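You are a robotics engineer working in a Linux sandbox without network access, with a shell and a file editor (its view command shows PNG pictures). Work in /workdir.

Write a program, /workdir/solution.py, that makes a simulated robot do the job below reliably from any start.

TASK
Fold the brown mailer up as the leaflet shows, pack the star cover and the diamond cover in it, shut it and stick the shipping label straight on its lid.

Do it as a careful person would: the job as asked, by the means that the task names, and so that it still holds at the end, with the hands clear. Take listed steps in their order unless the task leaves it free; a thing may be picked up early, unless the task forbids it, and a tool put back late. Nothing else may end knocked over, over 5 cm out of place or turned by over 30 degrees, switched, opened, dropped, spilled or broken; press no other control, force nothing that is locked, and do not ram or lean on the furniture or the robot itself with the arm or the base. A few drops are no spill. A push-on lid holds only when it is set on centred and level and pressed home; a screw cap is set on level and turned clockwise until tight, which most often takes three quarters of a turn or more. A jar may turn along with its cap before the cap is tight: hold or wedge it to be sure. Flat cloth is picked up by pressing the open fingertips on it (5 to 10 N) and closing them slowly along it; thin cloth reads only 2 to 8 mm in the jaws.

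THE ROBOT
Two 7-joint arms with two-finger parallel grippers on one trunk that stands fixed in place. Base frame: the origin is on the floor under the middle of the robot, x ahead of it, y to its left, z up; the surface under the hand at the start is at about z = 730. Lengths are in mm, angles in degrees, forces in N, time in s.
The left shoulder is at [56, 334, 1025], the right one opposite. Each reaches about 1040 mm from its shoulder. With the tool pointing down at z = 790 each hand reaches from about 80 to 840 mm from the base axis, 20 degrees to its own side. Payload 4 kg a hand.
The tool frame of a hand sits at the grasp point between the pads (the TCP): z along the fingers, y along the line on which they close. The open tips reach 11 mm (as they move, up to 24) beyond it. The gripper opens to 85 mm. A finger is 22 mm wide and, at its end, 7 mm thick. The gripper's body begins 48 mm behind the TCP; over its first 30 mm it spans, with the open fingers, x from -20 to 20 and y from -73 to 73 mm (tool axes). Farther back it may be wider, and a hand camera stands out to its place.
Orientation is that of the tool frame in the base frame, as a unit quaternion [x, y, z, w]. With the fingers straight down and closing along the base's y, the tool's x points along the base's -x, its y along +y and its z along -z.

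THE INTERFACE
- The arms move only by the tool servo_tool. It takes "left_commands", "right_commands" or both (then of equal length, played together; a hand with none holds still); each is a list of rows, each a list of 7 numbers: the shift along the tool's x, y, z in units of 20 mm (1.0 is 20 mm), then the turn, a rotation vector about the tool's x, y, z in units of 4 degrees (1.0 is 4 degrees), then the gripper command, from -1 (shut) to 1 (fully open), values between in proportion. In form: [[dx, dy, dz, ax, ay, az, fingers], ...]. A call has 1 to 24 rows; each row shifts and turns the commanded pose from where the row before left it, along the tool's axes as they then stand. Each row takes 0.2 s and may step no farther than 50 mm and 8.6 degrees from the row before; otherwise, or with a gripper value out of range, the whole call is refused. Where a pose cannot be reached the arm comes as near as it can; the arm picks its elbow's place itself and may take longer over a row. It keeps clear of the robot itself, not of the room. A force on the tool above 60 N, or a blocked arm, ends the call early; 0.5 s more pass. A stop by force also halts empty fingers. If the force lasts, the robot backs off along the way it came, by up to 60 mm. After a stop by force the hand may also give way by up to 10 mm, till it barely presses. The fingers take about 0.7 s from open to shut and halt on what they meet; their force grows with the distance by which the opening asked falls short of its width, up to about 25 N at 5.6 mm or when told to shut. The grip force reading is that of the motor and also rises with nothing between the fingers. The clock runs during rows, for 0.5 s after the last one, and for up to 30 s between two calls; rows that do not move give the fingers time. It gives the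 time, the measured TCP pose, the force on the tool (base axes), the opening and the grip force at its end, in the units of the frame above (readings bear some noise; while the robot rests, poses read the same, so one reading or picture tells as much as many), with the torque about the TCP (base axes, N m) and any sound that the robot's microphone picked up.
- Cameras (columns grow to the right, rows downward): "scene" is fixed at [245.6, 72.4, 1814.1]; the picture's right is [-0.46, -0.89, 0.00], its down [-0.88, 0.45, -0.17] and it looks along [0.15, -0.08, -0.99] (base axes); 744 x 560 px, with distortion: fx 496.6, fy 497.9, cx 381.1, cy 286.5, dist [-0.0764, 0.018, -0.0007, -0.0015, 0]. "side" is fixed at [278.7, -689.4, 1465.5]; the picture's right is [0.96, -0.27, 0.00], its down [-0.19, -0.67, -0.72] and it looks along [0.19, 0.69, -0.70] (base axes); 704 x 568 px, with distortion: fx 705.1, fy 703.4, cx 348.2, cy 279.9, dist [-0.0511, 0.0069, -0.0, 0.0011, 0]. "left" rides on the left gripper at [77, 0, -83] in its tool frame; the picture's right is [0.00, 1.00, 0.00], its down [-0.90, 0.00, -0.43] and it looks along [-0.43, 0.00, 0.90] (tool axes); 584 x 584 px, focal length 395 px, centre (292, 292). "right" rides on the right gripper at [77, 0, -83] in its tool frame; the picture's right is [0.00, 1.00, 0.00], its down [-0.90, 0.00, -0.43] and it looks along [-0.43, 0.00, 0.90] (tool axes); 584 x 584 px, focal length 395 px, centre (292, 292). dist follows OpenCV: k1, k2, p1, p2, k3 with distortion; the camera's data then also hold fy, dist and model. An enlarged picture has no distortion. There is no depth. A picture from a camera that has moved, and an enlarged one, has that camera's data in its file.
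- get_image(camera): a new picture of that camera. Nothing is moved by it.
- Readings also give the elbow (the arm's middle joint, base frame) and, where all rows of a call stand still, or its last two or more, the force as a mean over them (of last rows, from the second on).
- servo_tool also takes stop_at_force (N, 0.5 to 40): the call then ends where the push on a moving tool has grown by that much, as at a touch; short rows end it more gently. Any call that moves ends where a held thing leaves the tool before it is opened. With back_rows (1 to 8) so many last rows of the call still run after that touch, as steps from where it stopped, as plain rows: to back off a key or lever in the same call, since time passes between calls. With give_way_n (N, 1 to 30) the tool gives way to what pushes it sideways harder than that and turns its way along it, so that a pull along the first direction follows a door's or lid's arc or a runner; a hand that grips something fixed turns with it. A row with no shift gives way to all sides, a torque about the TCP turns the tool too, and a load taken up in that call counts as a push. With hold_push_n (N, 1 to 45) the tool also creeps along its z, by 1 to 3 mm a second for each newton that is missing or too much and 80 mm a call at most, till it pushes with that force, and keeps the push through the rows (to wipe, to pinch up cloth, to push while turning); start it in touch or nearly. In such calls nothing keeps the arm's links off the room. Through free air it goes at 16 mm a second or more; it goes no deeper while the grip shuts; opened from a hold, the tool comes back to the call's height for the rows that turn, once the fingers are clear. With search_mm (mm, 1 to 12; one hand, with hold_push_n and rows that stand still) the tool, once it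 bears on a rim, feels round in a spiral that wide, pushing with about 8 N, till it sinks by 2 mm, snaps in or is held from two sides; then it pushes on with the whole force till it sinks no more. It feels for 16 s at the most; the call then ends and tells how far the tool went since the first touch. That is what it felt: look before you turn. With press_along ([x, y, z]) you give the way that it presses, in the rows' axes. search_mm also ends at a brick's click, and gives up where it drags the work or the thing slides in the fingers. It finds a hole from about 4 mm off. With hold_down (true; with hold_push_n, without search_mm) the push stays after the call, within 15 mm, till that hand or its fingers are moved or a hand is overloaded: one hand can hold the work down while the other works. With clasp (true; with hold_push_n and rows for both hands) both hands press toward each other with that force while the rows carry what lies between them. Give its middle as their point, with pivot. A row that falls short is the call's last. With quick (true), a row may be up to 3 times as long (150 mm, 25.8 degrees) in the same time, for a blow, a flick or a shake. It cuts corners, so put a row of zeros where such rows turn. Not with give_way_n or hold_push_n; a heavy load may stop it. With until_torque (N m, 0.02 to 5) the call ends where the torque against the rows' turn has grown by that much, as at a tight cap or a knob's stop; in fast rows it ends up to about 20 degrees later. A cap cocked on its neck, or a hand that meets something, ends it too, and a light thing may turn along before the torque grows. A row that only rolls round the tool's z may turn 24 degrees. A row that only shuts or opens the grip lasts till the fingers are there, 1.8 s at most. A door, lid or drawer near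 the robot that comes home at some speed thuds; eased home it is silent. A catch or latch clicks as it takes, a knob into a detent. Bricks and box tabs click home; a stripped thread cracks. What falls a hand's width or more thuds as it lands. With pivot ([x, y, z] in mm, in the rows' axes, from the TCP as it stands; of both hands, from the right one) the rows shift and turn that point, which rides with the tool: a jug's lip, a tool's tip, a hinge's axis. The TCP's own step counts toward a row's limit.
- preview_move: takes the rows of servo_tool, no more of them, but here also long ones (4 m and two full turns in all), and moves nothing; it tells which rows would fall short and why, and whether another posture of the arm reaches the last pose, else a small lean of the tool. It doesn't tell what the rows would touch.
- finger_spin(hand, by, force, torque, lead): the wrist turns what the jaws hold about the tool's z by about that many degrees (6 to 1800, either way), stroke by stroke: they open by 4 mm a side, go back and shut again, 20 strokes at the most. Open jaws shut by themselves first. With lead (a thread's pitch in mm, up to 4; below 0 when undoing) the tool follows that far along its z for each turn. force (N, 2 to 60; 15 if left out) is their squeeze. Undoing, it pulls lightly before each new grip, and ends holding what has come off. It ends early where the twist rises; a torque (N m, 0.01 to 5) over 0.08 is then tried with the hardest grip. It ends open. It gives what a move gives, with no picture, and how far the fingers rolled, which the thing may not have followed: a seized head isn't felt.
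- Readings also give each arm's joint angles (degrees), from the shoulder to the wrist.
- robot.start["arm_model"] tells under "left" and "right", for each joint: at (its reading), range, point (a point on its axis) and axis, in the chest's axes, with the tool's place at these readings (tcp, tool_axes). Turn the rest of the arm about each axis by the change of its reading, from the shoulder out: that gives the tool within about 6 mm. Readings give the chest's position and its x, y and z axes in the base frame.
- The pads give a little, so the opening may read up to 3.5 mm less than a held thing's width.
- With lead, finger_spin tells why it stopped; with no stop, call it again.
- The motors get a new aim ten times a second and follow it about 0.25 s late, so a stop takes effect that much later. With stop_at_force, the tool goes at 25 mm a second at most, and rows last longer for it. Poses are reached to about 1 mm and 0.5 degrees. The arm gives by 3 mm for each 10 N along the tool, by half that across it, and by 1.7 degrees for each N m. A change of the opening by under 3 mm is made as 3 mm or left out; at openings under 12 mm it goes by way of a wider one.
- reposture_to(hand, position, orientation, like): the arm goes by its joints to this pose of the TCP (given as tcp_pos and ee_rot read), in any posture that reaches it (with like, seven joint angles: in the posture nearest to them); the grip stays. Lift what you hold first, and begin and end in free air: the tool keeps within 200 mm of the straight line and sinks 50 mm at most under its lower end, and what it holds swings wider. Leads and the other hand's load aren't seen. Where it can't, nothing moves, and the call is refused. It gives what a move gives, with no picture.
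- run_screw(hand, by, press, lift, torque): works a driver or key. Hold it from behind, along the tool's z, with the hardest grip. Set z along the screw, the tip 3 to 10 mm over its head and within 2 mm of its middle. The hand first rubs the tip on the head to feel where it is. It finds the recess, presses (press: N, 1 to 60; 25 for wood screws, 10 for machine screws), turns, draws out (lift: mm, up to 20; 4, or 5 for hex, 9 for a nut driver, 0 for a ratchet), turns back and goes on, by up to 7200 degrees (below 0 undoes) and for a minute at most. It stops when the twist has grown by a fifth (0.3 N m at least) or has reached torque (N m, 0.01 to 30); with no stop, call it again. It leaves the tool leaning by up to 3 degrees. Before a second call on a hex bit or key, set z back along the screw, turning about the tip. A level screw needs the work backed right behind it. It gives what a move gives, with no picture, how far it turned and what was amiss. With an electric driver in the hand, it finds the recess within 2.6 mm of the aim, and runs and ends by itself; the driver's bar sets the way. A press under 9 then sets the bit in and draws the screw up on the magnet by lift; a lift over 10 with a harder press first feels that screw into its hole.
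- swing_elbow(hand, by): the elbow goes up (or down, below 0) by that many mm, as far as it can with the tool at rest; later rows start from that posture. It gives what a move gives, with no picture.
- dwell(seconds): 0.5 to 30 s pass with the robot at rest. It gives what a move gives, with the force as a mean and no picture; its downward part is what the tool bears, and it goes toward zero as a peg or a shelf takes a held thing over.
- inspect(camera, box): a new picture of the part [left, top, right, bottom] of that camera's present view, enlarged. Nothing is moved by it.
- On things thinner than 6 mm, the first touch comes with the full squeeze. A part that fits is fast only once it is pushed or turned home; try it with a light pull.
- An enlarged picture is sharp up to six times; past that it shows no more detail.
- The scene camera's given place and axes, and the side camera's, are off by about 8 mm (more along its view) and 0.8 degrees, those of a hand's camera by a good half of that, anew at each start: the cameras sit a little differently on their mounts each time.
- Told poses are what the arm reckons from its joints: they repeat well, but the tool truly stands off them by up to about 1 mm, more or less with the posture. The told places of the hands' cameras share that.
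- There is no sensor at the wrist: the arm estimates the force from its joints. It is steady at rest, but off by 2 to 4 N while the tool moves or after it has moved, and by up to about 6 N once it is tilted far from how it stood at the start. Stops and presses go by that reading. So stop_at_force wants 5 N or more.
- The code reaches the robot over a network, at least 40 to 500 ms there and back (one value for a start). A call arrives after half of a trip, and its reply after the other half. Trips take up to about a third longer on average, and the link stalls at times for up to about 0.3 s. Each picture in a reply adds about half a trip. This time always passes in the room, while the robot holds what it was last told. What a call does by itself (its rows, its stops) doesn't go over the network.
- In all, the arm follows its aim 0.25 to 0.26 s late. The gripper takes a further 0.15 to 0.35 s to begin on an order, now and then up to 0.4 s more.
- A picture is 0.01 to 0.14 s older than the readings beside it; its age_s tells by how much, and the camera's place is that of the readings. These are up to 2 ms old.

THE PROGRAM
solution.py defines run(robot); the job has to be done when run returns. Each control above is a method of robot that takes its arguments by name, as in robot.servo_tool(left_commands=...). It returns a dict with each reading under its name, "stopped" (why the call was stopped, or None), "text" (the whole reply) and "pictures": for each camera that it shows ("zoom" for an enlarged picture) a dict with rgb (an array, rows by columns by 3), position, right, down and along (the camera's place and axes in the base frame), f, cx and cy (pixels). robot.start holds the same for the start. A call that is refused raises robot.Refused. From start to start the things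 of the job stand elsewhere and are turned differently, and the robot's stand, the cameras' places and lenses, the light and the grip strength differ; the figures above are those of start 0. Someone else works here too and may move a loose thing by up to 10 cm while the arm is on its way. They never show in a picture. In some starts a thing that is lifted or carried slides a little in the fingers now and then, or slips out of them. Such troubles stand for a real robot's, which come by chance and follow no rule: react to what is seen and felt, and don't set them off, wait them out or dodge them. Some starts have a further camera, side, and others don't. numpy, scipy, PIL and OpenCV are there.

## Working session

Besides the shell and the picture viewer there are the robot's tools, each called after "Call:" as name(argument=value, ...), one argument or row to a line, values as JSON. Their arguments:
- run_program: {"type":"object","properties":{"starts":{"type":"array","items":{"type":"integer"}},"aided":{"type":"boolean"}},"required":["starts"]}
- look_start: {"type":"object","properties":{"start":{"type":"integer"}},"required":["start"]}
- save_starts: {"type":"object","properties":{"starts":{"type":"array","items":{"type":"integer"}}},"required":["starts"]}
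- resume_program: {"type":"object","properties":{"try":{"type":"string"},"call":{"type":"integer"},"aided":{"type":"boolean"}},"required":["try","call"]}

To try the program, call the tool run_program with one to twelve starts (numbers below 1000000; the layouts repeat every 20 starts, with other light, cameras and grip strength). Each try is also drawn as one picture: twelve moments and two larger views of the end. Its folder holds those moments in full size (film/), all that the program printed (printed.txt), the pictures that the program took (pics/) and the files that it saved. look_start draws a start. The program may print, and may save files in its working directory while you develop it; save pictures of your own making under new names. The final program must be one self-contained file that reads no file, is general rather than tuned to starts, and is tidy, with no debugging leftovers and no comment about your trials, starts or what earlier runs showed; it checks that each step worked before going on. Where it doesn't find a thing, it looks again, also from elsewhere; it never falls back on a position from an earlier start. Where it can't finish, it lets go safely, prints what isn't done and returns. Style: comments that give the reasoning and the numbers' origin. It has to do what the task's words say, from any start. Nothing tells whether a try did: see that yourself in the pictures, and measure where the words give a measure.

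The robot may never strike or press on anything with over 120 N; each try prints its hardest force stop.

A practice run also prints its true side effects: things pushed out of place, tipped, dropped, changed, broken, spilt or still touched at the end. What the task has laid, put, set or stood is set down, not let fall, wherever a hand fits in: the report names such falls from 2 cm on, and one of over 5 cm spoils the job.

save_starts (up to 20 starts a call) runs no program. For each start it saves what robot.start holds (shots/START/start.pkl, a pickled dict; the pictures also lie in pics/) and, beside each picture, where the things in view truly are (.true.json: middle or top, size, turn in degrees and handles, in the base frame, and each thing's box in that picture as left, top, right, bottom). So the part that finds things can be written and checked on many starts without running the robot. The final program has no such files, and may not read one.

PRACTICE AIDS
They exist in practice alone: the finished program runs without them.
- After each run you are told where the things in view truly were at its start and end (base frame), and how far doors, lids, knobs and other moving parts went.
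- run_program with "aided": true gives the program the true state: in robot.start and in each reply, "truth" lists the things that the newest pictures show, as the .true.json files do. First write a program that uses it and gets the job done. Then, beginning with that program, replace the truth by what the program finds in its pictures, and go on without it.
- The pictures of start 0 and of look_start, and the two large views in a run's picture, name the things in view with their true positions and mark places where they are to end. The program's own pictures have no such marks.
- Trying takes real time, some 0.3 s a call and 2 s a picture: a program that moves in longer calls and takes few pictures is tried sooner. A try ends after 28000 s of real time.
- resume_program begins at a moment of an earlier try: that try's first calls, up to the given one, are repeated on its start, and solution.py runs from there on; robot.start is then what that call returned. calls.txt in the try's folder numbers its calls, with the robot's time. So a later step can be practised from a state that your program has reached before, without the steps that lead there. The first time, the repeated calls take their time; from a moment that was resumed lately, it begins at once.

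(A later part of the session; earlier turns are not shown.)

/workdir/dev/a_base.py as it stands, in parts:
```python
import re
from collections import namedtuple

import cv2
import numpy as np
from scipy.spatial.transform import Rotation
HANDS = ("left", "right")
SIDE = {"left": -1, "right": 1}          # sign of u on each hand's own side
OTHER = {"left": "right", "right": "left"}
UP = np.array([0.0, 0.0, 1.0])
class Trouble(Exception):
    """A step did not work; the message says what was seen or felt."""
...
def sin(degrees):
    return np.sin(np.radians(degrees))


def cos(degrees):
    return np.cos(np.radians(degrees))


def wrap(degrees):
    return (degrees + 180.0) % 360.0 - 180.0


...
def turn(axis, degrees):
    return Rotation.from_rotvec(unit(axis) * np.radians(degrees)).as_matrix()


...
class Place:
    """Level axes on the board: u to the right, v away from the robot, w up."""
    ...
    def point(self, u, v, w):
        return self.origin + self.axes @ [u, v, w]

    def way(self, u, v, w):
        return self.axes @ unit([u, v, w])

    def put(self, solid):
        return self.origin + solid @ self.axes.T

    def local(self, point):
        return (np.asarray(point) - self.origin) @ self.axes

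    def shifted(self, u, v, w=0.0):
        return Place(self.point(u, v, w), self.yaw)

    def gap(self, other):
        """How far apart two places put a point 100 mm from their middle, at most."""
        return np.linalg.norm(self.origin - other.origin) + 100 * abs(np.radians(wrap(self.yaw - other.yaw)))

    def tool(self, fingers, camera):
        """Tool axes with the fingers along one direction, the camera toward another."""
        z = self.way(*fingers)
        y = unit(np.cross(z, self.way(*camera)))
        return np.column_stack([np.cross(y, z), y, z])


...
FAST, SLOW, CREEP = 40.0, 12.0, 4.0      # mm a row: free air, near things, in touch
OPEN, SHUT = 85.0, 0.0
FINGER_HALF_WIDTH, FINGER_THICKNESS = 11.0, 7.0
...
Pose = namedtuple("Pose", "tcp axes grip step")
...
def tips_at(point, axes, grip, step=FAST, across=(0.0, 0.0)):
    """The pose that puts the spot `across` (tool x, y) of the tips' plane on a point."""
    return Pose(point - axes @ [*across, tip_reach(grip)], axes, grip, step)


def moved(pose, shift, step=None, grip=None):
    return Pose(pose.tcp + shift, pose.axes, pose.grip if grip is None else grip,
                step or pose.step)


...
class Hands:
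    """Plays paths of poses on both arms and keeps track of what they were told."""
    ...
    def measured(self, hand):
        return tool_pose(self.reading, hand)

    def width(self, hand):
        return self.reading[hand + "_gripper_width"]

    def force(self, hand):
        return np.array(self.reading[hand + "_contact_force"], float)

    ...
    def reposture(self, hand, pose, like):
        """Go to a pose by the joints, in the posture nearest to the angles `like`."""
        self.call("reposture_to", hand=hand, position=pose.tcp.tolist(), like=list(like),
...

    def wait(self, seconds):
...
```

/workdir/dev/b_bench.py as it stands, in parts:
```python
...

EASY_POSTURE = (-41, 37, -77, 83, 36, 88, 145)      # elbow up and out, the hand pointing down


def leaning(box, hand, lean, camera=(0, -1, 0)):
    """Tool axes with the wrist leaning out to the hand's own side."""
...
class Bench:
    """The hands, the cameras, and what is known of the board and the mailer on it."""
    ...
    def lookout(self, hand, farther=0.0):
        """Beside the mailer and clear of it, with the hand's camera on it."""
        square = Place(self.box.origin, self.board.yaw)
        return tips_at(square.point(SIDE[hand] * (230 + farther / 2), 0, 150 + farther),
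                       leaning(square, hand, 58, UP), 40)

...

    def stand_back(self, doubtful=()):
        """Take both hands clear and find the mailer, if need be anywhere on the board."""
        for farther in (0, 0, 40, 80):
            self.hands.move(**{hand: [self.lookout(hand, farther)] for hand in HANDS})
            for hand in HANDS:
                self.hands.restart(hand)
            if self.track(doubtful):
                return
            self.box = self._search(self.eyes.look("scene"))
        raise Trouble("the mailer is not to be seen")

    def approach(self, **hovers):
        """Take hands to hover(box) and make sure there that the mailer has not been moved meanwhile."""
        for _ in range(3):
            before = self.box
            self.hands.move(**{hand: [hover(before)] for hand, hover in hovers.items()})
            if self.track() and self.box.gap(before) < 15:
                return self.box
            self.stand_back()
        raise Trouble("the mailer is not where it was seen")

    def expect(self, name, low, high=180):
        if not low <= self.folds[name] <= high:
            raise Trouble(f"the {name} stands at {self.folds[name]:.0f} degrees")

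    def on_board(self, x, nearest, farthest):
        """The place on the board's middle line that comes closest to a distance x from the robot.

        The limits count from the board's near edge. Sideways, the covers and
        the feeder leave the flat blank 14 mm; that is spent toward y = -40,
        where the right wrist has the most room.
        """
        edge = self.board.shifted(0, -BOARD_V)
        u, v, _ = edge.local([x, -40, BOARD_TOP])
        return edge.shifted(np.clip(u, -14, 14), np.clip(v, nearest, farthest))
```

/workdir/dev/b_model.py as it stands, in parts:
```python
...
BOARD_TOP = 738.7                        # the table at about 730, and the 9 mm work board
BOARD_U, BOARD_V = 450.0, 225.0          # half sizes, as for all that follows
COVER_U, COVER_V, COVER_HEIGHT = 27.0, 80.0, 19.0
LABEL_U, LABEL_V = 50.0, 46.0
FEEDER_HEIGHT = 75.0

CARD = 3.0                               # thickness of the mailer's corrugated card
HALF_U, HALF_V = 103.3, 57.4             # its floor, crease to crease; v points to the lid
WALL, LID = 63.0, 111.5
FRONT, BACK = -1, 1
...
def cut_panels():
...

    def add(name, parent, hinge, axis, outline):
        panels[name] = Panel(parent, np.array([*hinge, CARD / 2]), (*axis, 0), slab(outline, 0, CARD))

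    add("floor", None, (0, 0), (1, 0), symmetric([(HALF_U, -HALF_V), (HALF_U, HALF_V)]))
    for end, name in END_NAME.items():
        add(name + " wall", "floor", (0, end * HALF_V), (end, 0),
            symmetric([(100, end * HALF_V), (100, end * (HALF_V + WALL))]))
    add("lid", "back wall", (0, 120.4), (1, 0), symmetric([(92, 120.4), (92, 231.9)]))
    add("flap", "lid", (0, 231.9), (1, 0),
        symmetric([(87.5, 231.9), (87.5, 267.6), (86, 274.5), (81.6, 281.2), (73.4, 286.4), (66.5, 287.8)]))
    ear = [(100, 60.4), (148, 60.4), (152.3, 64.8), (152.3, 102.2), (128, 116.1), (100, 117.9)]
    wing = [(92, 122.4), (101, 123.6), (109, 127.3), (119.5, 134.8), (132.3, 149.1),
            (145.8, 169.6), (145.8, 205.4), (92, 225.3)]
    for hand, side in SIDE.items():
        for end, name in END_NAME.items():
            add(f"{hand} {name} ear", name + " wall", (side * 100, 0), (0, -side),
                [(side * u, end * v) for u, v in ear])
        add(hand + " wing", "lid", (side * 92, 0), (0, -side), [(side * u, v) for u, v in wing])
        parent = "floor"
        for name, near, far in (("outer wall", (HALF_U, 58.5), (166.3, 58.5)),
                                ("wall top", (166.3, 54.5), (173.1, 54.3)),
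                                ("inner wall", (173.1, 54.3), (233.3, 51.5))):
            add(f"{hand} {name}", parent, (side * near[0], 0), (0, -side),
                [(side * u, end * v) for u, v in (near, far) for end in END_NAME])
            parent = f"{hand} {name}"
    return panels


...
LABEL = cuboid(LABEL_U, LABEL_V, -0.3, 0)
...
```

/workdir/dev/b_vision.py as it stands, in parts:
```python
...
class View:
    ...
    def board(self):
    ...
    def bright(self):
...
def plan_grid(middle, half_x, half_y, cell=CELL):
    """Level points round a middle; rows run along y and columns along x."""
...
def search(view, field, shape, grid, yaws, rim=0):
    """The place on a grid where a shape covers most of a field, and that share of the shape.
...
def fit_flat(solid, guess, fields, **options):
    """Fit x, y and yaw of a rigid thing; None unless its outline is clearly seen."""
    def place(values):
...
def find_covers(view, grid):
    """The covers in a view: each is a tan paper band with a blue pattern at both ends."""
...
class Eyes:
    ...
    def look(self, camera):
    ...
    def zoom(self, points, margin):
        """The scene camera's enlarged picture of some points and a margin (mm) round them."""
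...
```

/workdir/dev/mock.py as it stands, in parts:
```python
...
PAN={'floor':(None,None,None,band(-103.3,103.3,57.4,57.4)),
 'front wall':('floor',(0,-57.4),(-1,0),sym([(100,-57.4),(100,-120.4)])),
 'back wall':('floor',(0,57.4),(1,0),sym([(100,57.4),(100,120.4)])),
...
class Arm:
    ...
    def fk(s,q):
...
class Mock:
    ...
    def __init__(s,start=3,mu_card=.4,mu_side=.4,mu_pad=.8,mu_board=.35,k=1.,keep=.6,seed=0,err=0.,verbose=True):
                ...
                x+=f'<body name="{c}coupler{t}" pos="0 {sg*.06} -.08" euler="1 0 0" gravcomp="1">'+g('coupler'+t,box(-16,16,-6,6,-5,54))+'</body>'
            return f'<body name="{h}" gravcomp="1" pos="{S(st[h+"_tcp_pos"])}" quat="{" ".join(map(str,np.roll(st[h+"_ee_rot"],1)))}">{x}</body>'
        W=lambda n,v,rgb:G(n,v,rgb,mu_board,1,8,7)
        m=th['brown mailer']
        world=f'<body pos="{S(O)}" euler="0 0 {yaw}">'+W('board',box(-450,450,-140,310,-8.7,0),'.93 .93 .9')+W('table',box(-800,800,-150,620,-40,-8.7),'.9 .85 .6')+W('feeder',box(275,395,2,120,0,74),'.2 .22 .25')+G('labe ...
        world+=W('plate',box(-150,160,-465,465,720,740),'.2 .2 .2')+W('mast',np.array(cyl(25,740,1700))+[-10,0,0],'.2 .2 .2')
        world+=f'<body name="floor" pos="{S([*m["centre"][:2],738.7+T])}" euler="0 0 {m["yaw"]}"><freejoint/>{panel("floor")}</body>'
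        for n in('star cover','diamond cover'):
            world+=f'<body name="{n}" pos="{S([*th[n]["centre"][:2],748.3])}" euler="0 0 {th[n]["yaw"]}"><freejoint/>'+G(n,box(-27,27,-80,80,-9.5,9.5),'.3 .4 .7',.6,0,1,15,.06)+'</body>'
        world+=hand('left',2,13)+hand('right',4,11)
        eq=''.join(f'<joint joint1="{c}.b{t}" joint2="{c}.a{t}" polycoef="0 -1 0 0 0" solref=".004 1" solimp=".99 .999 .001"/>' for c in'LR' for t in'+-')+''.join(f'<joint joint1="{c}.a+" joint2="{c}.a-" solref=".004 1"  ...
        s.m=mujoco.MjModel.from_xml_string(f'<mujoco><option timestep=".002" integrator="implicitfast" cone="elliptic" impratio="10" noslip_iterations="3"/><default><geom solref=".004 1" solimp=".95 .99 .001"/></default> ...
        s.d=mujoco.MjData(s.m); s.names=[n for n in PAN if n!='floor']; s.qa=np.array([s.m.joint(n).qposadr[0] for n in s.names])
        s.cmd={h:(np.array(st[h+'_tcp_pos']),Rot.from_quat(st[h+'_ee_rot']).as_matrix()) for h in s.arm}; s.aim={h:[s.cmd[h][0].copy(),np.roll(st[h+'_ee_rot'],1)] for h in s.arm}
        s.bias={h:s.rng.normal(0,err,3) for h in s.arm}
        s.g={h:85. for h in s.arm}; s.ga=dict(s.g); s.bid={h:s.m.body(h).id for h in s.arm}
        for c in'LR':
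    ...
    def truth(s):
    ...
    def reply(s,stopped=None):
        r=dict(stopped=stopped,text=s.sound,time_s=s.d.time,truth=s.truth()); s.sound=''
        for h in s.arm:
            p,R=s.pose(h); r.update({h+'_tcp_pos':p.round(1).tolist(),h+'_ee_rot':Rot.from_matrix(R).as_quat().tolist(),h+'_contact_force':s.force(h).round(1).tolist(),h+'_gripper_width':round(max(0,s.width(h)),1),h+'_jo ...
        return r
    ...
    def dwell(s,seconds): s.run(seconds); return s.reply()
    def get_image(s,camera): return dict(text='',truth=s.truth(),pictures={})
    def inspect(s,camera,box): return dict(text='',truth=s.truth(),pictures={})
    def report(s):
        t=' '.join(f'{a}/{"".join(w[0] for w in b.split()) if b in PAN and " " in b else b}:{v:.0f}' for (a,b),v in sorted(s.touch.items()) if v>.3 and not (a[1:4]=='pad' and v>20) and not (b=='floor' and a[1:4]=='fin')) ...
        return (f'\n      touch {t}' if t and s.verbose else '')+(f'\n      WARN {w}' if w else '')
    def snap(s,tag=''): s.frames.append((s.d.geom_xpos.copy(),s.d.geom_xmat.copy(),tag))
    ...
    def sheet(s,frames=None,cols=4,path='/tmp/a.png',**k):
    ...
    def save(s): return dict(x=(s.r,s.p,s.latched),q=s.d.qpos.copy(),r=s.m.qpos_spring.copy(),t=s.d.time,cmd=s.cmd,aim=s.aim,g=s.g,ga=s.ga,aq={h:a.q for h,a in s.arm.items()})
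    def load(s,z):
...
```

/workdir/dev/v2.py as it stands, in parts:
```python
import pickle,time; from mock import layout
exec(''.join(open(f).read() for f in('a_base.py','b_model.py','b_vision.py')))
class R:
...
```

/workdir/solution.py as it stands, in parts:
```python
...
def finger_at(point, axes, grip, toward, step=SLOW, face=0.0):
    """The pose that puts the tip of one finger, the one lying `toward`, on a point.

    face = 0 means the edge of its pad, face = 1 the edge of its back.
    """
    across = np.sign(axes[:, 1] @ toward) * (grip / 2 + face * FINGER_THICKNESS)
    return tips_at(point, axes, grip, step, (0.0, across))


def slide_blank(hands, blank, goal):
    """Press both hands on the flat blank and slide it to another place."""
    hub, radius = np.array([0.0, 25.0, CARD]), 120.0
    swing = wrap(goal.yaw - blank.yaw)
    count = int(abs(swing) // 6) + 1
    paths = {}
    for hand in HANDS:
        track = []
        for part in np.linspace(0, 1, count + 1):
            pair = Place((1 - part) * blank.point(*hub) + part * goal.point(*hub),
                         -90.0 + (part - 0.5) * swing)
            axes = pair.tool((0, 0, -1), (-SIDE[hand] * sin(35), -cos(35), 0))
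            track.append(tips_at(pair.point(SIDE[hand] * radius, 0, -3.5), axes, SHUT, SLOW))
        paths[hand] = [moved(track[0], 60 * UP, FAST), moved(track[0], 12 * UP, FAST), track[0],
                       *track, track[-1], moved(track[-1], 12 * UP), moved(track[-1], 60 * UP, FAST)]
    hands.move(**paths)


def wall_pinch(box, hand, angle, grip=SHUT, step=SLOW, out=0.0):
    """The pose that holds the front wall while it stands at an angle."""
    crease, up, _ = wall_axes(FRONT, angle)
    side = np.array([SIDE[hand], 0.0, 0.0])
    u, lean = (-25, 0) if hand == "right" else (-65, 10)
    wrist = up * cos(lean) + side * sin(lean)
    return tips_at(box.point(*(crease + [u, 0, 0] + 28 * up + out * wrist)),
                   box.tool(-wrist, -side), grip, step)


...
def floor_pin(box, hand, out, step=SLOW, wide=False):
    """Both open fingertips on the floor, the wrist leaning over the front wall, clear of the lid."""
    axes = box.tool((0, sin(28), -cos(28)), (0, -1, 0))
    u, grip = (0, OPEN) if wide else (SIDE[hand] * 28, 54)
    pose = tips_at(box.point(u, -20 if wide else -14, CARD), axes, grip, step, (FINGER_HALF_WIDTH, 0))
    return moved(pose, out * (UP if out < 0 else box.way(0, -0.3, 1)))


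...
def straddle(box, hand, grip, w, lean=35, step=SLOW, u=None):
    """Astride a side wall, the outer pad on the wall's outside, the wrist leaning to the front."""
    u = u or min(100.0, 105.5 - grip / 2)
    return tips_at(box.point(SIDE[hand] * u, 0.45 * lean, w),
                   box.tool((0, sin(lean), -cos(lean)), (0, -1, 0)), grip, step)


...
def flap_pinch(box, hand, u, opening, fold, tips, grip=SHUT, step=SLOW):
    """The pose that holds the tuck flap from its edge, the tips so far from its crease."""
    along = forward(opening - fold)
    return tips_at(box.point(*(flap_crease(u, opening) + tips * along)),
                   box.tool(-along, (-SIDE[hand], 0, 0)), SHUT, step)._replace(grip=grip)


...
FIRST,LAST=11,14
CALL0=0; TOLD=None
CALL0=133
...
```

```bash
cd /workdir/dev; cat > c_steps.py <<'EOF'


# ---------------------------------------------------------------- front and back wall
# A crease springs back to about 0.6 of the angle that it was bent to, and gets
# there only when it is held for some seconds; it does not resist unfolding. So
# every panel is bent far past upright and is never pushed outward afterwards.
# The mailer is so light that one hand has to hold it while the other works.
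# Paths are given in the mailer's own axes, for the fingertips.

def wall_axes(angle):
    """Crease point, way up and inward normal of the front wall."""
    return (np.array([0.0, -HALF_V, CARD / 2]), np.array([0.0, -cos(angle), sin(angle)]),
            np.array([0.0, sin(angle), cos(angle)]))


def finger_at(point, axes, grip, toward, step=SLOW, face=0.0):
    """The pose that puts the tip of one finger, the one lying `toward`, on a point.

    face = 0 means the edge of its pad, face = 1 the edge of its back.
    """
    across = np.sign(axes[:, 1] @ toward) * (grip / 2 + face * FINGER_THICKNESS)
    return tips_at(point, axes, grip, step, (0.0, across))


def slide_blank(hands, blank, goal):
    """Press both hands on the flat blank and slide it to another place."""
    hub, radius = np.array([0.0, 25.0, CARD]), 120.0
    swing = wrap(goal.yaw - blank.yaw)
    paths = {}
    for hand in HANDS:
        track = []
        for part in np.linspace(0, 1, int(abs(swing) // 6) + 2):
            pair = Place((1 - part) * blank.point(*hub) + part * goal.point(*hub),
                         -90.0 + (part - 0.5) * swing)
            axes = pair.tool((0, 0, -1), (-SIDE[hand] * sin(35), -cos(35), 0))
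            # The arm gives about 0.4 mm a newton, so 3.5 mm too deep is a press of 9 N.
            track.append(tips_at(pair.point(SIDE[hand] * radius, 0, -3.5), axes, SHUT, SLOW))
        paths[hand] = [moved(track[0], 60 * UP, FAST), moved(track[0], 12 * UP, FAST), track[0],
                       *track, track[-1], moved(track[-1], 12 * UP), moved(track[-1], 60 * UP, FAST)]
    hands.move(**paths)


def overhang_blank(bench):
    """Square the blank and let its front wall stick out 13 mm over the board's edge."""
    goal = bench.board.shifted(0, HALF_V + WALL - 13 - BOARD_V)
    for _ in range(9):
        swing, (u, v, _) = wrap(goal.yaw - bench.box.yaw), goal.local(bench.box.origin)
        if abs(swing) < 2.5 and abs(u) < 12 and abs(v) < 5:
            return
        if abs(swing) > 25:
            # Only in the board's middle can the blank turn between the covers and the feeder.
            aim = Place(bench.board.point(6, -10, 0), bench.box.yaw + np.clip(swing, -65, 65)).shifted(0, -45)
        else:
            # The blank lags a little behind the fingers.
            aim = goal.shifted(*np.clip([-u / 5, -v / 5], -7, 7))
        slide_blank(bench.hands, bench.box, aim)
        bench.stand_back()
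    raise Trouble("the blank does not slide to the board's edge")


def wall_pinch(box, angle, grip=SHUT, step=SLOW, out=0.0):
    """The right hand's pose that holds the front wall while it stands at an angle."""
    crease, up, _ = wall_axes(angle)
    return tips_at(box.point(*(crease + [-25, 0, 0] + (28 + out) * up)), box.tool(-up, (-1, 0, 0)), grip, step)


def wall_swing(box, begin, end, press=0.0):
    return [moved(wall_pinch(box, angle), -press * UP)
            for angle in np.linspace(begin, end, int(abs(end - begin) // 7) + 2)[1:]]


def check_pinch(hands, hand, what, layers=1):
    """One layer of card reads 3 mm in the jaws, a double wall with its ears 9.5 mm."""
    if abs(hands.width(hand) - layers * CARD) > 1.2 + 0.6 * layers:
        raise Trouble(f"{what} is not in the {hand} hand's fingers")


def raise_front_wall(bench):
    """The left hand pins the floor; a pad of the right one lifts the wall's edge, then it pinches."""
    def pin(box, height, step=FAST):
        return tips_at(box.point(-80, 24, CARD + height), leaning(box, "left", 35, (1, 0, 0)), 50, step,
                       (-FINGER_HALF_WIDTH, 0))

    def pad(box, radius, angle, step):
        crease, up, inward = wall_axes(angle)
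        spot = crease + [-25, 0, 0] + radius * up - inward * CARD / 2
        return finger_at(box.point(*spot), box.tool((0, sin(15), -cos(15)), (-1, 0, 0)), 64,
                         box.way(0, -1, 0), step)

    def beyond_edge(box, height, step=FAST):
        return moved(pad(box, WALL + 9, -4.2, step), height * UP)

    hands = bench.hands
    box = bench.approach(left=lambda box: pin(box, 70), right=lambda box: beyond_edge(box, 80))
    hands.move(left=[pin(box, 15), pin(box, -10, SLOW)], right=[beyond_edge(box, 20), beyond_edge(box, 0, SLOW)])
    hands.move(right=[pad(box, *row) for row in ((61, -5, CREEP), (57.5, -2, 2), (57, 5, CREEP), (56, 15, CREEP),
                                                 (55, 28, 6), (54, 42, 8), (51, 58, SLOW), (46, 75, SLOW))])
    hands.move(right=[wall_pinch(box, 75, 20, 6), wall_pinch(box, 75)])
    hands.move(left=[pin(box, 15, SLOW), pin(box.shifted(-100, 40), 90)])
    check_pinch(hands, "right", "the front wall")


def take_front_wall(bench):
    angle = bench.folds["front wall"]
    box = bench.approach(right=lambda box: wall_pinch(box, angle, 34, FAST, 80))
    bench.hands.move(right=[wall_pinch(box, angle, 34, FAST, 50), wall_pinch(box, angle, 34, 25)])
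    bench.hands.grip("right", SHUT)
    check_pinch(bench.hands, "right", "the front wall")


def floor_pin(box, hand, out, step=SLOW, wide=False):
    """Both open fingertips on the floor, the wrist leaning over the front wall, clear of the lid."""
    axes = box.tool((0, sin(28), -cos(28)), (0, -1, 0))
    u, v, grip = (0, -20, OPEN) if wide else (SIDE[hand] * 28, -14, 54)
    pose = tips_at(box.point(u, v, CARD), axes, grip, step, (FINGER_HALF_WIDTH, 0))
    return moved(pose, out * (UP if out < 0 else box.way(0, -0.3, 1)))


def lever(box, u, v, w, behind=22, above=18, step=SLOW):
    """The left hand's shut fingers as a nearly level bar, the wrist so many degrees behind and above."""
    axes = box.tool((cos(above) * cos(behind), -cos(above) * sin(behind), -sin(above)), UP)
    return tips_at(box.point(u, v, w), axes, SHUT, step)


def fold_walls(bench):
    """Leaflet, picture 2. The back wall has no free edge, so the blank is lifted to get under it."""
    hands = bench.hands
    if bench.folds["front wall"] < 50:
        overhang_blank(bench)
        raise_front_wall(bench)
    else:
        take_front_wall(bench)
    # The wrist can lean away by the 47 degrees that the front wall needs only near the robot.
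    # 190 mm from the board's edge, the flat lid still stays short of the leaflet.
    near, box = bench.on_board(440, 90, 190), bench.on_board(WORK_X, 90, 190)
    hands.move(right=[wall_pinch(near, 75), *wall_swing(near, 75, 137, press=3)])
    hands.move(left=[lever(box, -185, 125, 120, step=FAST), lever(box, -185, 125, 27, step=FAST)])
    hands.wait(6)
    high = wall_pinch(box.shifted(0, 0, 80), 68, step=20)
    hands.move(right=[*wall_swing(near, 137, 80), high._replace(axes=turn(box.way(0, 1, 0), 10) @ high.axes)])
    check_pinch(hands, "right", "the front wall")
    hands.move(left=[lever(box, -80, 112, 27, step=25)])
    hands.move(right=[wall_pinch(box, 98), *(moved(wall_pinch(box, angle), -3 * UP) for angle in (120, 128))],
               left=[lever(box, -80, 108, 50), lever(box, -80, 92, 60), lever(box, -80, 78, 62, 26)])
    hands.move(right=[wall_pinch(box, 105), wall_pinch(box, 82)],
               left=[lever(box, -80, 100, 45), lever(box, -80, 114, 27)])
    check_pinch(hands, "right", "the front wall")
    hands.grip("right", 40)
    hands.move(right=[wall_pinch(box, 82, 40, FAST, 70)])
    bench.box = box
    bench.folds.update({"front wall": 82, "back wall": max(25, bench.folds["back wall"])})
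    # With the floor pinned, the lever bends the back wall to 140 degrees.
    hands.move(right=[floor_pin(box, "right", *row, wide=True) for row in ((100, FAST), (20, FAST), (-12, SLOW))])
    hands.move(left=[lever(box, *row) for row in ((-80, 95, 45), (-80, 68, 52, 30, 20), (-78, 44, 53, 35, 28),
                                                  (-72, 26, 46, 40, 38), (-70, 12, 34, 45, 46), (-70, 6, 22, 45, 50))])
    hands.wait(10)
    hands.move(left=[lever(box, *row) for row in ((-72, 22, 44, 42, 40), (-78, 44, 55, 35, 28), (-80, 75, 52, 30, 20),
                                                  (-90, 95, 48), (-190, 120, 48, 22, 18, FAST))])
    hands.move(right=[floor_pin(box, "right", *row, wide=True) for row in ((15, SLOW), (110, FAST))])


def bring_to_hand(bench):
    """Pull the open mailer by its front wall to where both arms have room, unless it is there."""
    goal = bench.on_board(WORK_X, 90, 290)
    if bench.box.gap(goal) > 25 and bench.folds["lid"] < 20:
        take_front_wall(bench)
        angle = bench.folds["front wall"] + 2
        bench.hands.move(right=[wall_pinch(goal, angle)])
        bench.hands.grip("right", 34)
        bench.hands.move(right=[wall_pinch(goal, angle, 34, FAST, 90)])
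        bench.box = goal
        bench.stand_back()


# ---------------------------------------------------------------- ears and sides

def fold_ears(bench, hand):
    """Leaflet, picture 3. Each ear is swept round its crease, then pinched to 160 degrees against its wall."""
    bring_to_hand(bench)
    hands, holder = bench.hands, OTHER[hand]
    box = bench.approach(**{holder: lambda box: floor_pin(box, holder, 110, FAST)})
    hands.move(**{holder: [floor_pin(box, holder, 20, FAST), floor_pin(box, holder, -10)]})
    for end in (BACK, FRONT):
        def at(u, v, w, grip=SHUT, step=SLOW, lean=45):
            return tips_at(box.point(SIDE[hand] * u, end * v, w), leaning(box, hand, lean, UP), grip, step)

        hands.move(**{hand: [at(172, 105, 95, step=FAST), at(155, 105, 40, step=FAST),
                             at(142, 95, 24), at(140, 62, 24), at(132, 42, 24),
                             *(at(120, 33 + grip / 2, 22, grip) for grip in (0, 14, 24, 34, 44, 44)),
                             at(72, 53, 20, 44, lean=55)]})
        hands.move(**{hand: [at(72, 53, 20, 16, lean=55)] * 10})
        hands.move(**{hand: [*(at(72, 60.5 - grip / 2, 20, grip, lean=55) for grip in (20, 25, 30, 35, 40)),
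                             at(112, 40, 44, 40, lean=55), at(175, 40, 90, 40, FAST)]})
    hands.move(**{holder: [floor_pin(box, holder, 15), floor_pin(box, holder, 110, FAST)]})


def hold_ears(bench, hand):
    """Pinch the tips of both ears of one side and pull them down, which sets both walls upright."""
    def astride(box, height, grip, step):
        return tips_at(box.point(SIDE[hand] * 100, 7, 22 + height),
                       box.tool((0, sin(30), -cos(30)), (0, -1, 0)), SHUT, step)._replace(grip=grip)

    hands = bench.hands
    box = bench.approach(**{hand: lambda box: astride(box.shifted(0, -15), 90, 44, FAST)})
    hands.move(**{hand: [astride(box, 55, 44, FAST), astride(box, 0, 44, 25)]})
    hands.grip(hand, SHUT)
    check_pinch(hands, hand, "the pair of ears")
    hands.move(**{hand: [astride(box, -depth, SHUT, CREEP) for depth in (20, 20, 20, 13)]})
    return hands.told[hand]


def straddle(box, hand, grip, w, lean=35, step=SLOW, u=None):
    """Astride a side wall, the outer pad on the wall's outside, the wrist leaning to the front."""
    u = u or min(100.0, 105.5 - grip / 2)
    return tips_at(box.point(SIDE[hand] * u, 0.45 * lean, w),
                   box.tool((0, sin(lean), -cos(lean)), (0, -1, 0)), grip, step)


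def hold_side(bench, hand):
    """Pinch a finished side wall and press it down; gives the pose before the press."""
    hands = bench.hands
    # The hand comes in from the front, under the lid's wing.
    box = bench.approach(**{hand: lambda box: straddle(box.shifted(0, -50), hand, 34, 90, step=FAST, u=100)})
    hands.move(**{hand: [straddle(box.shifted(0, -40), hand, 34, 78, step=25, u=100),
                         straddle(box, hand, 34, 32, step=25, u=100)]})
    hands.grip(hand, SHUT)
    check_pinch(hands, hand, "the side wall", layers=3)
    hands.move(**{hand: [straddle(box, hand, SHUT, 28)]})
    return straddle(box, hand, SHUT, 31)


def leave_side(hands, box, hand):
    hands.grip(hand, 30)
    hands.move(**{hand: [straddle(box.shifted(0, -50), hand, 30, 90, step=25, u=100),
                         straddle(box.shifted(0, -60), hand, 30, 120, step=FAST, u=190)]})


def fold_side(bench, hand):
    """Leaflet, pictures 4 and 5. Raise a side flap, roll it over the ears and press its tabs home."""
    bring_to_hand(bench)
    hands, holder, side = bench.hands, OTHER[hand], SIDE[hand]
    other_side_done = bench.folds[holder + " outer wall"] > 70
    hold = (hold_side if other_side_done else hold_ears)(bench, holder)
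    box, pressed = bench.box, hands.told[holder]

    def blade(u, w, step):
        return tips_at(box.point(side * u, 0, w), leaning(box, hand, 35, UP), SHUT, step)

    def upper_finger(u, w, lean, grip=38):
        return finger_at(box.point(side * u, 0, w), leaning(box, hand, lean), grip, box.way(-side, 0, 0))

    # Tipped by 19 degrees about its far edge, the mailer lets the fingers under the flap.
    edge, tip = box.point(-side * HALF_U, 0, 0), turn(box.way(0, -side, 0), 19)
    hands.move(**{holder: [Pose(edge + tip @ (hold.tcp - edge), tip @ hold.axes, SHUT, SLOW)],
                  hand: [blade(268, 105, FAST)]})
    hands.move(**{hand: [blade(236, 50, 25), blade(208, 50, SLOW)]})
    hands.move(**{holder: [pressed._replace(step=SLOW)], hand: [blade(175, 70, SLOW)]})
    check_pinch(hands, holder, "the mailer", layers=3 if other_side_done else 1)
    hands.move(**{hand: [tips_at(box.point(side * 150, 0, 82), leaning(box, hand, 40), SHUT, SLOW),
                         upper_finger(135, 92, 40), upper_finger(105, 95, 40), upper_finger(84, 90, 40)]})
    hands.heard = ""
    # The jaws stay wide on the way down, or the inner wall's foot wedges on the floor.
    hands.move(**{hand: [upper_finger(70, 76, 30, 42), upper_finger(64, 60, 12, 42),
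                         *(straddle(box, hand, *row, step=6) for row in (
                             (42, 51, 6), (37, 49, 12), (32, 46, 18), (27, 44, 24),
                             (23, 42, 30), (27, 34, 35), (30, 27, 35)))]})
    for _ in range(3):
        # A squeeze brings the tabs over their slots. They drop in when the palm
        # presses on the wall with some 40 N while the jaws ease off.
        hands.move(**{hand: [straddle(box, hand, grip, 26) for grip in (25, 20, 15, SHUT, SHUT, SHUT)]})
        hands.move(**{hand: [straddle(box, hand, SHUT, 3, step=CREEP),
                             *(straddle(box, hand, 14, w) for w in (2, 1, 0, -1, -3, -5, 30))]})
        if "click" in hands.heard:
            break
    else:
        raise Trouble("its tabs did not click home")
    for each in (holder, hand):
        hands.grip(each, 30)
    hands.move(**{each: [moved(hands.told[each], box.axes @ [0, -15, 100], 25)] for each in HANDS})
    if not other_side_done:
        # Tipping has bent the far flap up a little.
        bench.folds[holder + " outer wall"] = 3


# ---------------------------------------------------------------- the lid

def forward(elevation):
    """A direction that points to the robot and so many degrees upward."""
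    return np.array([0.0, -cos(elevation), sin(elevation)])


def flap_crease(u, opening):
    """A point on the lid's front crease; the lid's opening is 0 when shut and 90 when upright."""
    return np.array([u, HALF_V, CARD / 2 + WALL]) + LID * forward(opening)


def lid_opening(folds):
    return 180 - folds["back wall"] - folds["lid"]


def fold_wing(bench, hand):
    """Leaflet, picture 6. Turn a wing in by its corner, then pinch it to 160 degrees against the lid."""
    bring_to_hand(bench)
    hold_side(bench, OTHER[hand])
    hands, box, side = bench.hands, bench.box, SIDE[hand]
    opening, begin = lid_opening(bench.folds), bench.folds[hand + " wing"]

    def corner(opening, fold, grip=SHUT, out=0.0, step=SLOW):
        along = forward(opening)
        across = cos(fold) * np.array([side, 0, 0]) + sin(fold) * forward(opening - 90)
        wrist = cos(40) * along + sin(40) * across
        spot = flap_crease(side * 92, opening) - 49 * along + 32 * across + out * wrist
        return tips_at(box.point(*spot), box.tool(-wrist, along), SHUT, step)._replace(grip=grip)

    def front_pad(u, v, grip=60, step=SLOW, w=0):
        """The front finger's pad at u beyond the crease and v before the upright lid."""
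        return tips_at(box.point(side * (92 + u), HALF_V - v + grip / 2, 120 + w),
                       leaning(box, hand, 55, UP), grip, step)

    hands.move(**{hand: [corner(opening, begin, 70, 90, FAST), corner(opening, begin, 70, 0, 25)]})
    hands.grip(hand, SHUT)
    check_pinch(hands, hand, "the wing")
    hands.move(**{hand: [corner(np.interp(fold - begin, (0, 60), (opening, 90)), fold)
                         for fold in (*np.arange(begin, 120, 7), *[119] * 10)]})
    hands.move(**{hand: [corner(90, fold) for fold in range(112, 64, -7)]})
    hands.grip(hand, 24)
    hands.move(**{hand: [corner(90, 70, 24, 55, 25), front_pad(75, 50, step=FAST, w=40), front_pad(50, 27, step=25)]})
    hands.move(**{hand: [*(front_pad(-12, 28, grip) for grip in (60, 50, 40, 31, 31)), front_pad(-28, 28, 31)]})
    hands.move(**{hand: [front_pad(-28, grip - 2.5, grip) for grip in (28, 22, *[16] * 10)]})
    hands.move(**{hand: [*(front_pad(-28, grip - 2, grip) for grip in (20, 25, 30, 35, 40)),
                         front_pad(15, 38, 40), front_pad(80, 38, 40, FAST)]})
    leave_side(hands, box, OTHER[hand])


def fold_flap(bench):
    """Leaflet, picture 6. The right hand bends the tuck flap by 100 degrees, leaning the lid back for room."""
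    bring_to_hand(bench)
    hold_side(bench, "left")
    hands, box = bench.hands, bench.box
    opening, begin = lid_opening(bench.folds), bench.folds["flap"]

    def pinch(opening, fold, tips=18, grip=SHUT, step=SLOW):
        along = forward(opening - fold)
        return tips_at(box.point(*(flap_crease(55, opening) + tips * along)),
                       box.tool(-along, (-1, 0, 0)), SHUT, step)._replace(grip=grip)

    above = pinch(opening, begin, 75, OPEN, FAST)
    hands.move(right=[moved(above, box.axes @ [110, -20, 0]), above, pinch(opening, begin, 18, OPEN, 25)])
    hands.grip("right", SHUT)
    check_pinch(hands, "right", "the tuck flap")
    hands.move(right=[pinch(*angles) for angles in np.linspace((opening, begin), (128, 102), 11)])
    hands.wait(6)
    hands.move(right=[pinch(*angles) for angles in np.linspace((128, 102), (110, 56), 6)])
    hands.grip("right", 30)
    clear = pinch(110, 56, 75, 30, 25)
    hands.move(right=[clear, moved(clear, box.axes @ [190, -40, 0], FAST)])
    leave_side(hands, box, "left")


def shut_lid(bench):
    """Leaflet, picture 7. The right hand lowers the lid and steers the flap in; the left one backs the box."""
    bring_to_hand(bench)

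    def outside(opening, on_lid):
        return flap_crease(10, opening) - on_lid * forward(opening) + CARD / 2 * forward(opening + 90)

    def on_flap(opening, fold, reach):
        return flap_crease(10, opening) + reach * forward(opening - fold) + CARD / 2 * forward(opening - fold + 90)

    def tilted(box, lean):
        return box.tool((0, sin(lean), -cos(lean)), (-1, 0, 0))

    def push(box, opening, step=SLOW):
        spot = on_flap(opening, 50, np.interp(opening, (60, 90), (12, 40)))
        return finger_at(box.point(*spot), tilted(box, np.interp(opening, (42, 90), (-17, 15))), 22,
                         box.way(0, -1, 0), step, face=0.5)

    def astride(opening, fold, reach=39, step=SLOW):
        """One fingertip on the lid, the other on the flap: closing the jaws bends the flap."""
        rear, front = outside(opening, reach + 3), on_flap(opening, fold, reach - 3)
        return tips_at(box.point(*(front + rear) / 2), box.tool(np.cross([1, 0, 0], front - rear), (-1, 0, 0)),
                       np.linalg.norm(front - rear), step)

    def backstop(ahead, out=0.0, step=SLOW):
        axes = box.tool((cos(35) * cos(35), -cos(35) * sin(35), -sin(35)), UP)
        return tips_at(box.point(1, HALF_V + 10.8 - ahead, 42) - out * axes[:, 2], axes, SHUT, step)

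    hands = bench.hands
    box = bench.approach(right=lambda box: push(box.shifted(170, 45, 10), 112, FAST))
    hands.move(right=[push(box.shifted(0, 45), 112, FAST), *(push(box, opening) for opening in range(112, 41, -10))])
    hands.move(right=[astride(42, 50, reach) for reach in (20, 27, 33, 39, 39)])
    hands.move(left=[moved(backstop(-15, 60, FAST), box.axes @ [-130, 0, 40]), backstop(-15, 30, FAST),
                     backstop(-10), backstop(0, step=CREEP)])
    # Bent to 120 degrees, the flap's edge hangs just inside the front wall.
    hands.move(right=[astride(42, fold) for fold in (58, 69, 79, 88, 96, 104, 112, 120, 120)],
               left=[backstop(ahead) for ahead in (1, 2, 3, 4, 5, 6, 7)])
    hands.move(right=[astride(opening, 120, step=6) for opening in (35, 28, 22)])
    if np.linalg.norm(hands.force("right")) > 20:
        raise Trouble("the flap or a wing meets a wall")
    hands.move(right=[finger_at(box.point(*outside(opening, 40)), tilted(box, lean), grip, box.way(0, 1, 0))
                      for opening, lean, grip in ((21, 30, 50), (20, 22, 55), (18, 14, 60), (15, 4, 60), (11, -4, 60),
                                                  (7, -8, 60), (3, -10, 60), (-2, -10, 60), (-7, -10, 60))])
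    hands.wait(5)
    hands.move(left=[backstop(-10, 20)])
    hands.move(right=[moved(hands.told["right"], 20 * UP, CREEP), moved(hands.told["right"], 90 * UP, FAST)],
               left=[backstop(-10, 90, 25)])


# ---------------------------------------------------------------- the covers

def loose_covers(bench):
    """The covers that the left hand's camera shows outside the mailer, the nearest to it first."""
    grid = plan_grid(bench.board.point(0, 0, COVER_HEIGHT - 4), BOARD_V + 40, BOARD_U + 120, cell=2)
    covers = [cover for cover in find_covers(bench.eyes.look("left"), grid)
              if (abs(bench.box.local(cover.origin)[:2]) > [HALF_U, HALF_V]).any()]
    return sorted(covers, key=lambda cover: np.linalg.norm(cover.origin - bench.box.origin))


def cover_grip(cover, height, grip, step=FAST):
    return tips_at(cover.point(0, 0, 8 + height), cover.tool((0, 0, -1), (0, -1, 0)),
                   2 * COVER_U, step)._replace(grip=grip)


def hover_over_cover(bench):
    """Look over the board for the next cover, and look again from right above it."""
    for u, v in ((-320, -70), (-220, 20), (-80, -120)):
        bench.hands.move(left=[cover_grip(bench.board.shifted(u, v), 250, SHUT)])
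        covers = loose_covers(bench)
        for _ in range(3):
            if covers:
                aim = covers[0]
                bench.hands.move(left=[cover_grip(aim, 110, 72)])
                covers = loose_covers(bench)
                if covers and covers[0].gap(aim) < 20:
                    return covers[0]
    raise Trouble("no cover is to be seen on the board")


def pack_cover(bench):
    """The left hand lays a cover lengthwise into the mailer."""
    bring_to_hand(bench)
    hands, level = bench.hands, CARD + COVER_HEIGHT * bench.covers_packed
    squeeze = 2 * COVER_U - 6

    def over(box, u, v, w, grip=squeeze, step=30):
        """The cover's underside at a point of the mailer."""
        return cover_grip(Place(box.point(u, v, 0), box.yaw + 90), w, grip, step)

    def check_held():
        if abs(hands.width("left") - 2 * COVER_U) > 4:
            raise Trouble("the cover is not in the fingers")

    cover = hover_over_cover(bench)
    hands.move(left=[cover_grip(cover, 30, 72), cover_grip(cover, 0, 72, SLOW)])
    hands.grip("left", squeeze)
    check_held()
    # It passes before the lid's wings, and only then goes back between them.
    hands.move(left=[cover_grip(cover, 100, squeeze, 25)])
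    check_held()
    box = bench.approach(carrying="left", left=lambda box: over(box, -210, -50, 86))
    check_held()
    hands.move(left=[over(box, 0, -50, 86), over(box, 0, 0, 72, step=25), over(box, 0, 0, WALL - 10, step=SLOW)])
    check_held()
    # Deeper than 12 mm over the floor, the finger links would bear on the walls.
    hands.move(left=[over(box, 0, 0, max(level + 1, 12), step=6)])
    hands.grip("left", 60)
    hands.move(left=[over(box, 0, 0, 45, 60, SLOW), over(box, 0, 0, 72, 60, 25),
                     over(box, 0, -60, 92, 60, FAST), over(box, -200, -60, 92, 60, FAST)])
    bench.covers_packed += 1


# ---------------------------------------------------------------- the label

def label_pinch(place, slope, shift, grip=SHUT, step=SLOW, out=0.0):
    """The right hand holds the label's near right corner from the side, that end raised by `slope`."""
    tilt = turn((-1, 0, 0), slope)
    axes = place.tool(tilt @ [-cos(20), sin(20), 0], tilt @ [0, 1, 0])
    spot = np.array([LABEL_U - 17, 9 - LABEL_V, 0]) + shift
    return moved(tips_at(place.point(*spot), axes, SHUT, step), -out * axes[:, 2], grip=grip)


def find_label(bench):
    """The white label on its dark feeder, seen by the right hand from above."""
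    level = bench.board.shifted(0, 0, FEEDER_HEIGHT)
    for u, v, w in ((330, -40, 150), (260, -20, 220), (380, -90, 220)):
        bench.hands.move(right=[tips_at(level.point(u, v, w), level.tool((0, sin(10), -cos(10)), (0, -1, 0)), OPEN)])
        view = bench.eyes.look("right")
        guess = search(view, view.bright(), lambda place: [place.put(LABEL)],
                       plan_grid(level.point(300, -50, 0), 200, 200), level.yaw + np.arange(-45, 46, 5), rim=3)[0]
        label = fit_flat(LABEL, guess, [(view, view.bright())])
        if label:
            return label
    raise Trouble("the label is not to be seen")


def peel_label(bench):
    """Take the label by the corner that sticks out of the feeder; only from a corner does it peel."""
    hands, label = bench.hands, find_label(bench)
    # Pointing sideways with its camera away from the robot, the hand needs the elbow far out.
    hands.reposture("right", label_pinch(label, 0, (0, 0, 140), out=70), (-55, 78, -5, 88, -47, 92, 75))
    hands.move(right=[label_pinch(label, 0, (0, 0, 100), 24, FAST, 50), label_pinch(label, 0, (0, 0, 3), 24, 25, 45)])
    view = bench.eyes.zoom(label.put(LABEL), 50)
    again = fit_flat(LABEL, label, [(view, view.bright())])
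    if again is None or again.gap(label) > 12:
        raise Trouble("the label is not where it was seen")
    hands.move(right=[label_pinch(label, 0, (0, 0, w), grip) for grip, w in ((24, 3), (18, 2), (13, 1), *[(SHUT, 1)] * 4)])
    before = hands.force("right")
    hands.move(right=[label_pinch(label, w, (0, 0, w)) for w in (*range(2, 11), 10, 10)])
    # Peeling takes up to 10 N and is over by now; from 14 N on, the feeder would tip.
    if np.linalg.norm(hands.force("right") - before) > 9:
        hands.move(right=[label_pinch(label, 0, (0, 0, 1), step=CREEP)])
        raise Trouble("the label does not come off its feeder")
    hands.move(right=[label_pinch(label, slope, (0, v, w), step=step)
                      for slope, v, w, step in ((12, 1, 12, 6), (15, 2, 22, 6), (15, 3, 40, 6), (15, 0, 80, SLOW))])
    if hands.width("right") < 0.15:
        raise Trouble("the label is not in the fingers")


def stick_label(bench):
    """Leaflet, picture 8. Lay the label on from its far edge, pin it, let go and press it down all over."""
    def spot(box):
        # A little right of the middle, so that the hand stays clear of the lid.
        return box.shifted(10, 0, WALL + CARD)

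    def lowered(slope, height, grip=SHUT):
        """The far edge stays put while the held corner comes down on an arc of 82 mm about it."""
        shift = np.array([0, 82 - np.sqrt(82 ** 2 - height ** 2), height])
        return label_pinch(lid, slope, shift + grip / 2 * np.array([0, sin(slope), cos(slope)]), grip, CREEP)

    def dab(u, v, w, step=SLOW):
        return tips_at(lid.point(u, v, w), leaning(lid, "left", 20, UP), SHUT, step)

    hands = bench.hands
    lid = spot(bench.approach(carrying="right", right=lambda box: label_pinch(spot(box), 15, (0, 0, 88), step=25)))
    if hands.width("right") < 0.15:
        raise Trouble("the label is not in the fingers")
    hands.move(right=[label_pinch(lid, 20, (0, 14, 65))])
    hands.move(right=[lowered(20, 55), lowered(20, 46), lowered(26, 36), lowered(31, 29)])
    hands.move(left=[dab(-15, 25, 40, FAST), dab(-15, 25, 10), dab(-15, 25, -4, CREEP)])
    hands.move(right=[lowered(31, 29, grip) for grip in (7, 14, 14)])
    hands.move(right=[moved(hands.told["right"], lid.axes @ shift, step) for shift, step in (
        ((10, -34, 0), CREEP), ((20, -67, 0), SLOW), ((120, -70, 70), FAST))])
    presses = [dab(-15, 25, 10)]
    for row, v in enumerate((36, 18, 0, -18, -36)):
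        for u in (-38, -13, 13, 38)[::(-1) ** row]:
            # The near end may still stand up; 4 mm too deep is a press of some 10 N.
            presses += [dab(u, v, 12, 25), dab(u, v, 2), dab(u, v, -4), dab(u, v, -4), dab(u, v, 12, 25)]
    hands.move(left=[*presses, dab(-60, 0, 70, FAST)])
EOF
cat > d_job.py <<'EOF'


# ---------------------------------------------------------------- the job

# `creases` gives the angles at which a step leaves its panels after springing
# back; it has worked if they are seen no more than `slack` degrees short of them.
Step = namedtuple("Step", "name work creases slack", defaults=({}, 0))

STEPS = [
    Step("find the blank", Bench.survey),
    Step("fold the front and back walls", fold_walls, {"back wall": 82, "front wall": 82, "lid": -22}, 8),
    *(Step(f"fold the {hand} ears", partial(fold_ears, hand=hand),
           {f"{hand} back ear": 88, f"{hand} front ear": 88}, 20) for hand in HANDS),
    *(Step(f"fold the {hand} side", partial(fold_side, hand=hand),
           {f"{hand} outer wall": 90, f"{hand} wall top": 90, f"{hand} inner wall": 90,
            "back wall": 89, "front wall": 89}, 15) for hand in HANDS[::-1]),
    *(Step(f"fold the {hand} wing", partial(fold_wing, hand=hand),
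           {"lid": -8, f"{hand} wing": 87}, 15) for hand in HANDS),
    Step("fold the tuck flap", fold_flap, {"lid": -15, "flap": 56}, 15),
    Step("pack the first cover", pack_cover),
    Step("pack the second cover", pack_cover),
    Step("shut the lid", shut_lid, {"lid": 89, "flap": 90}, 5),
    Step("peel off the label", peel_label),
    Step("stick on the label", stick_label),
]
ATTEMPTS = 4


def let_go(hands):
    """Ease the fingers open and draw both hands back along their own axes, then up."""
    paths = {}
    for hand in HANDS:
        loose = hands.told[hand]._replace(grip=min(OPEN, hands.width(hand) + 14), step=SLOW)
        back = moved(loose, 15 * UP - 70 * loose.axes[:, 2])
        paths[hand] = [loose] * 3 + [back, moved(back, max(0.0, BOARD_TOP + 170 - back.tcp[2]) * UP, 25)]
    hands.move(**paths)


def carry_out(bench, step, again):
    if again and step.work is not Bench.survey:
        bench.stand_back(step.creases)
    step.work(bench)
    if step.work is peel_label:
        return
    bench.folds.update(step.creases)
    bench.stand_back(step.creases)
    for name, angle in step.creases.items():
        if angle > 0 and bench.folds[name] < angle - step.slack:
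            raise Trouble(f"the {name} stands at {bench.folds[name]:.0f} degrees")


def run(robot):
    bench = Bench(robot)
    for number, step in enumerate(STEPS):
        for attempt in range(ATTEMPTS):
            try:
                carry_out(bench, step, again=attempt > 0)
                break
            except (Trouble, robot.Refused) as trouble:
                print(f"Trying to {step.name}: {trouble}")
                with suppress(Trouble, robot.Refused):
                    let_go(bench.hands)
        else:
            print("Not done:", ", ".join(step.name for step in STEPS[number:]))
            return
    print("The mailer is folded, packed, shut and labelled.")
EOF
python3 - <<'EOF'
s=open('a_base.py').read()
s=s.replace("from collections import namedtuple\n","from collections import namedtuple\nfrom contextlib import suppress\nfrom functools import partial\n")
open('a_base.py','w').write(s)
s=open('b_bench.py').read()
s=s.replace("leaning(square, hand, 58, UP), 40)","leaning(square, hand, 58, UP), SHUT)")
s=s.replace("the hand pointing down\n","the hand pointing down\nWORK_X = 495.0        # nearer, the elbows fold to their stops; farther, the wrists reach theirs\n")
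s=s.replace('''    def stand_back(self, doubtful=()):
        """Take both hands clear and find the mailer, if need be anywhere on the board."""
        for farther in (0, 0, 40, 80):
            self.hands.move(**{hand: [self.lookout(hand, farther)] for hand in HANDS})
            for hand in HANDS:''','''    def stand_back(self, doubtful=(), carrying=None):
        """Take the free hands clear and find the mailer, if need be anywhere on the board."""
        free = [hand for hand in HANDS if hand != carrying]
        for farther in (0, 0, 40, 80):
            self.hands.move(**{hand: [self.lookout(hand, farther)] for hand in free})
            for hand in free:''')
s=s.replace("def approach(self, **hovers):","def approach(self, carrying=None, **hovers):").replace("            self.stand_back()\n","            self.stand_back(carrying=carrying)\n")
a=s.index("    def expect(");b=s.index("    def on_board")
s=s[:a]+s[b:]
open('b_bench.py','w').write(s)
EOF
cat > dbg.py <<'EOF'


# ---- development only
np.set_printoptions(precision=1,suppress=True,linewidth=200)
import builtins, traceback, pickle, sys, time
MOCK=globals().get('MOCK',False)
_log=open(globals().get('LOGFILE','log.txt'),'w')
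def log(*a): _log.write(' '.join(str(x) for x in a)+'\n'); _log.flush()
def print(*a): builtins.print(*a); log('PRINT',*a)
TH={}; NC=[0]; _call=Hands.call; HH=[]; READ={}; T0=time.time()
def _note(r):
    for t in r.get('truth',[]) or []: TH[t['name'].replace('brown mailer ','')]=dict(t,nc=NC[0])
def caller():
    f=sys._getframe(2)
    while f.f_code.co_name in('_play','move','grip','wait','reposture','_c','_track','track','<genexpr>'): f=f.f_back
    return f'{f.f_code.co_name}:{f.f_lineno-f.f_code.co_firstlineno}'
def _c(s,control,**k):
    r=_call(s,control,**k); NC[0]+=1; _note(r)
    if control in('get_image','inspect'): READ[NC[0]]=(k['camera'],{a:b for a,b in s.reading.items() if a.startswith(('left','right'))}); return r
    if r.get('stopped'): log('  stopped:',r['stopped'][11:75])
    for l in r['text'].split('\n'):
        if l.strip() and not l.startswith(('time_s','left_','right_','chest','left joints','right joints','stopped')): log('  !',NC[0],l[:220].replace('approached as far as the arm can','').replace('(1 is at the shoulder)',''))
    return r
Hands.call=_c
_move=Hands.move
def move(s,**p):
    try: return _move(s,**p)
    finally: show(caller(),[h for h in HANDS if h in p or np.linalg.norm(s.force(h))>8])
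Hands.move=move
_init=Hands.__init__
def _i(s,robot): _init(s,robot); _note(robot.start); HH[:]=[s]
Hands.__init__=_i
LASTA={}
def short(n): return ''.join(w[0] for w in n.replace('lid wing','wing').replace('tuck ','').split())
def astr():
    A={short(n):round(t['now']) for n,t in sorted(TH.items()) if 'now' in t and t['nc']==NC[0]}
    for k,n in(('M','brown mailer'),('S','star cover'),('D','diamond cover'),('L','shipping label'),('Fe','label feeder'),('B','white work board')):
        m=TH.get(n)
        if m and m['nc']==NC[0]: A[k]=f"({I(m['centre'])}){m['yaw']:.0f}"+(f"t{m['tilt']}" if m.get('tilt') else '')
    out=[f'{k}={v}' for k,v in A.items() if (v!=LASTA.get(k) if isinstance(v,str) else abs(v-LASTA.get(k,0))>1)]
    LASTA.update({k:v for k,v in A.items() if f'{k}={v}' in out})
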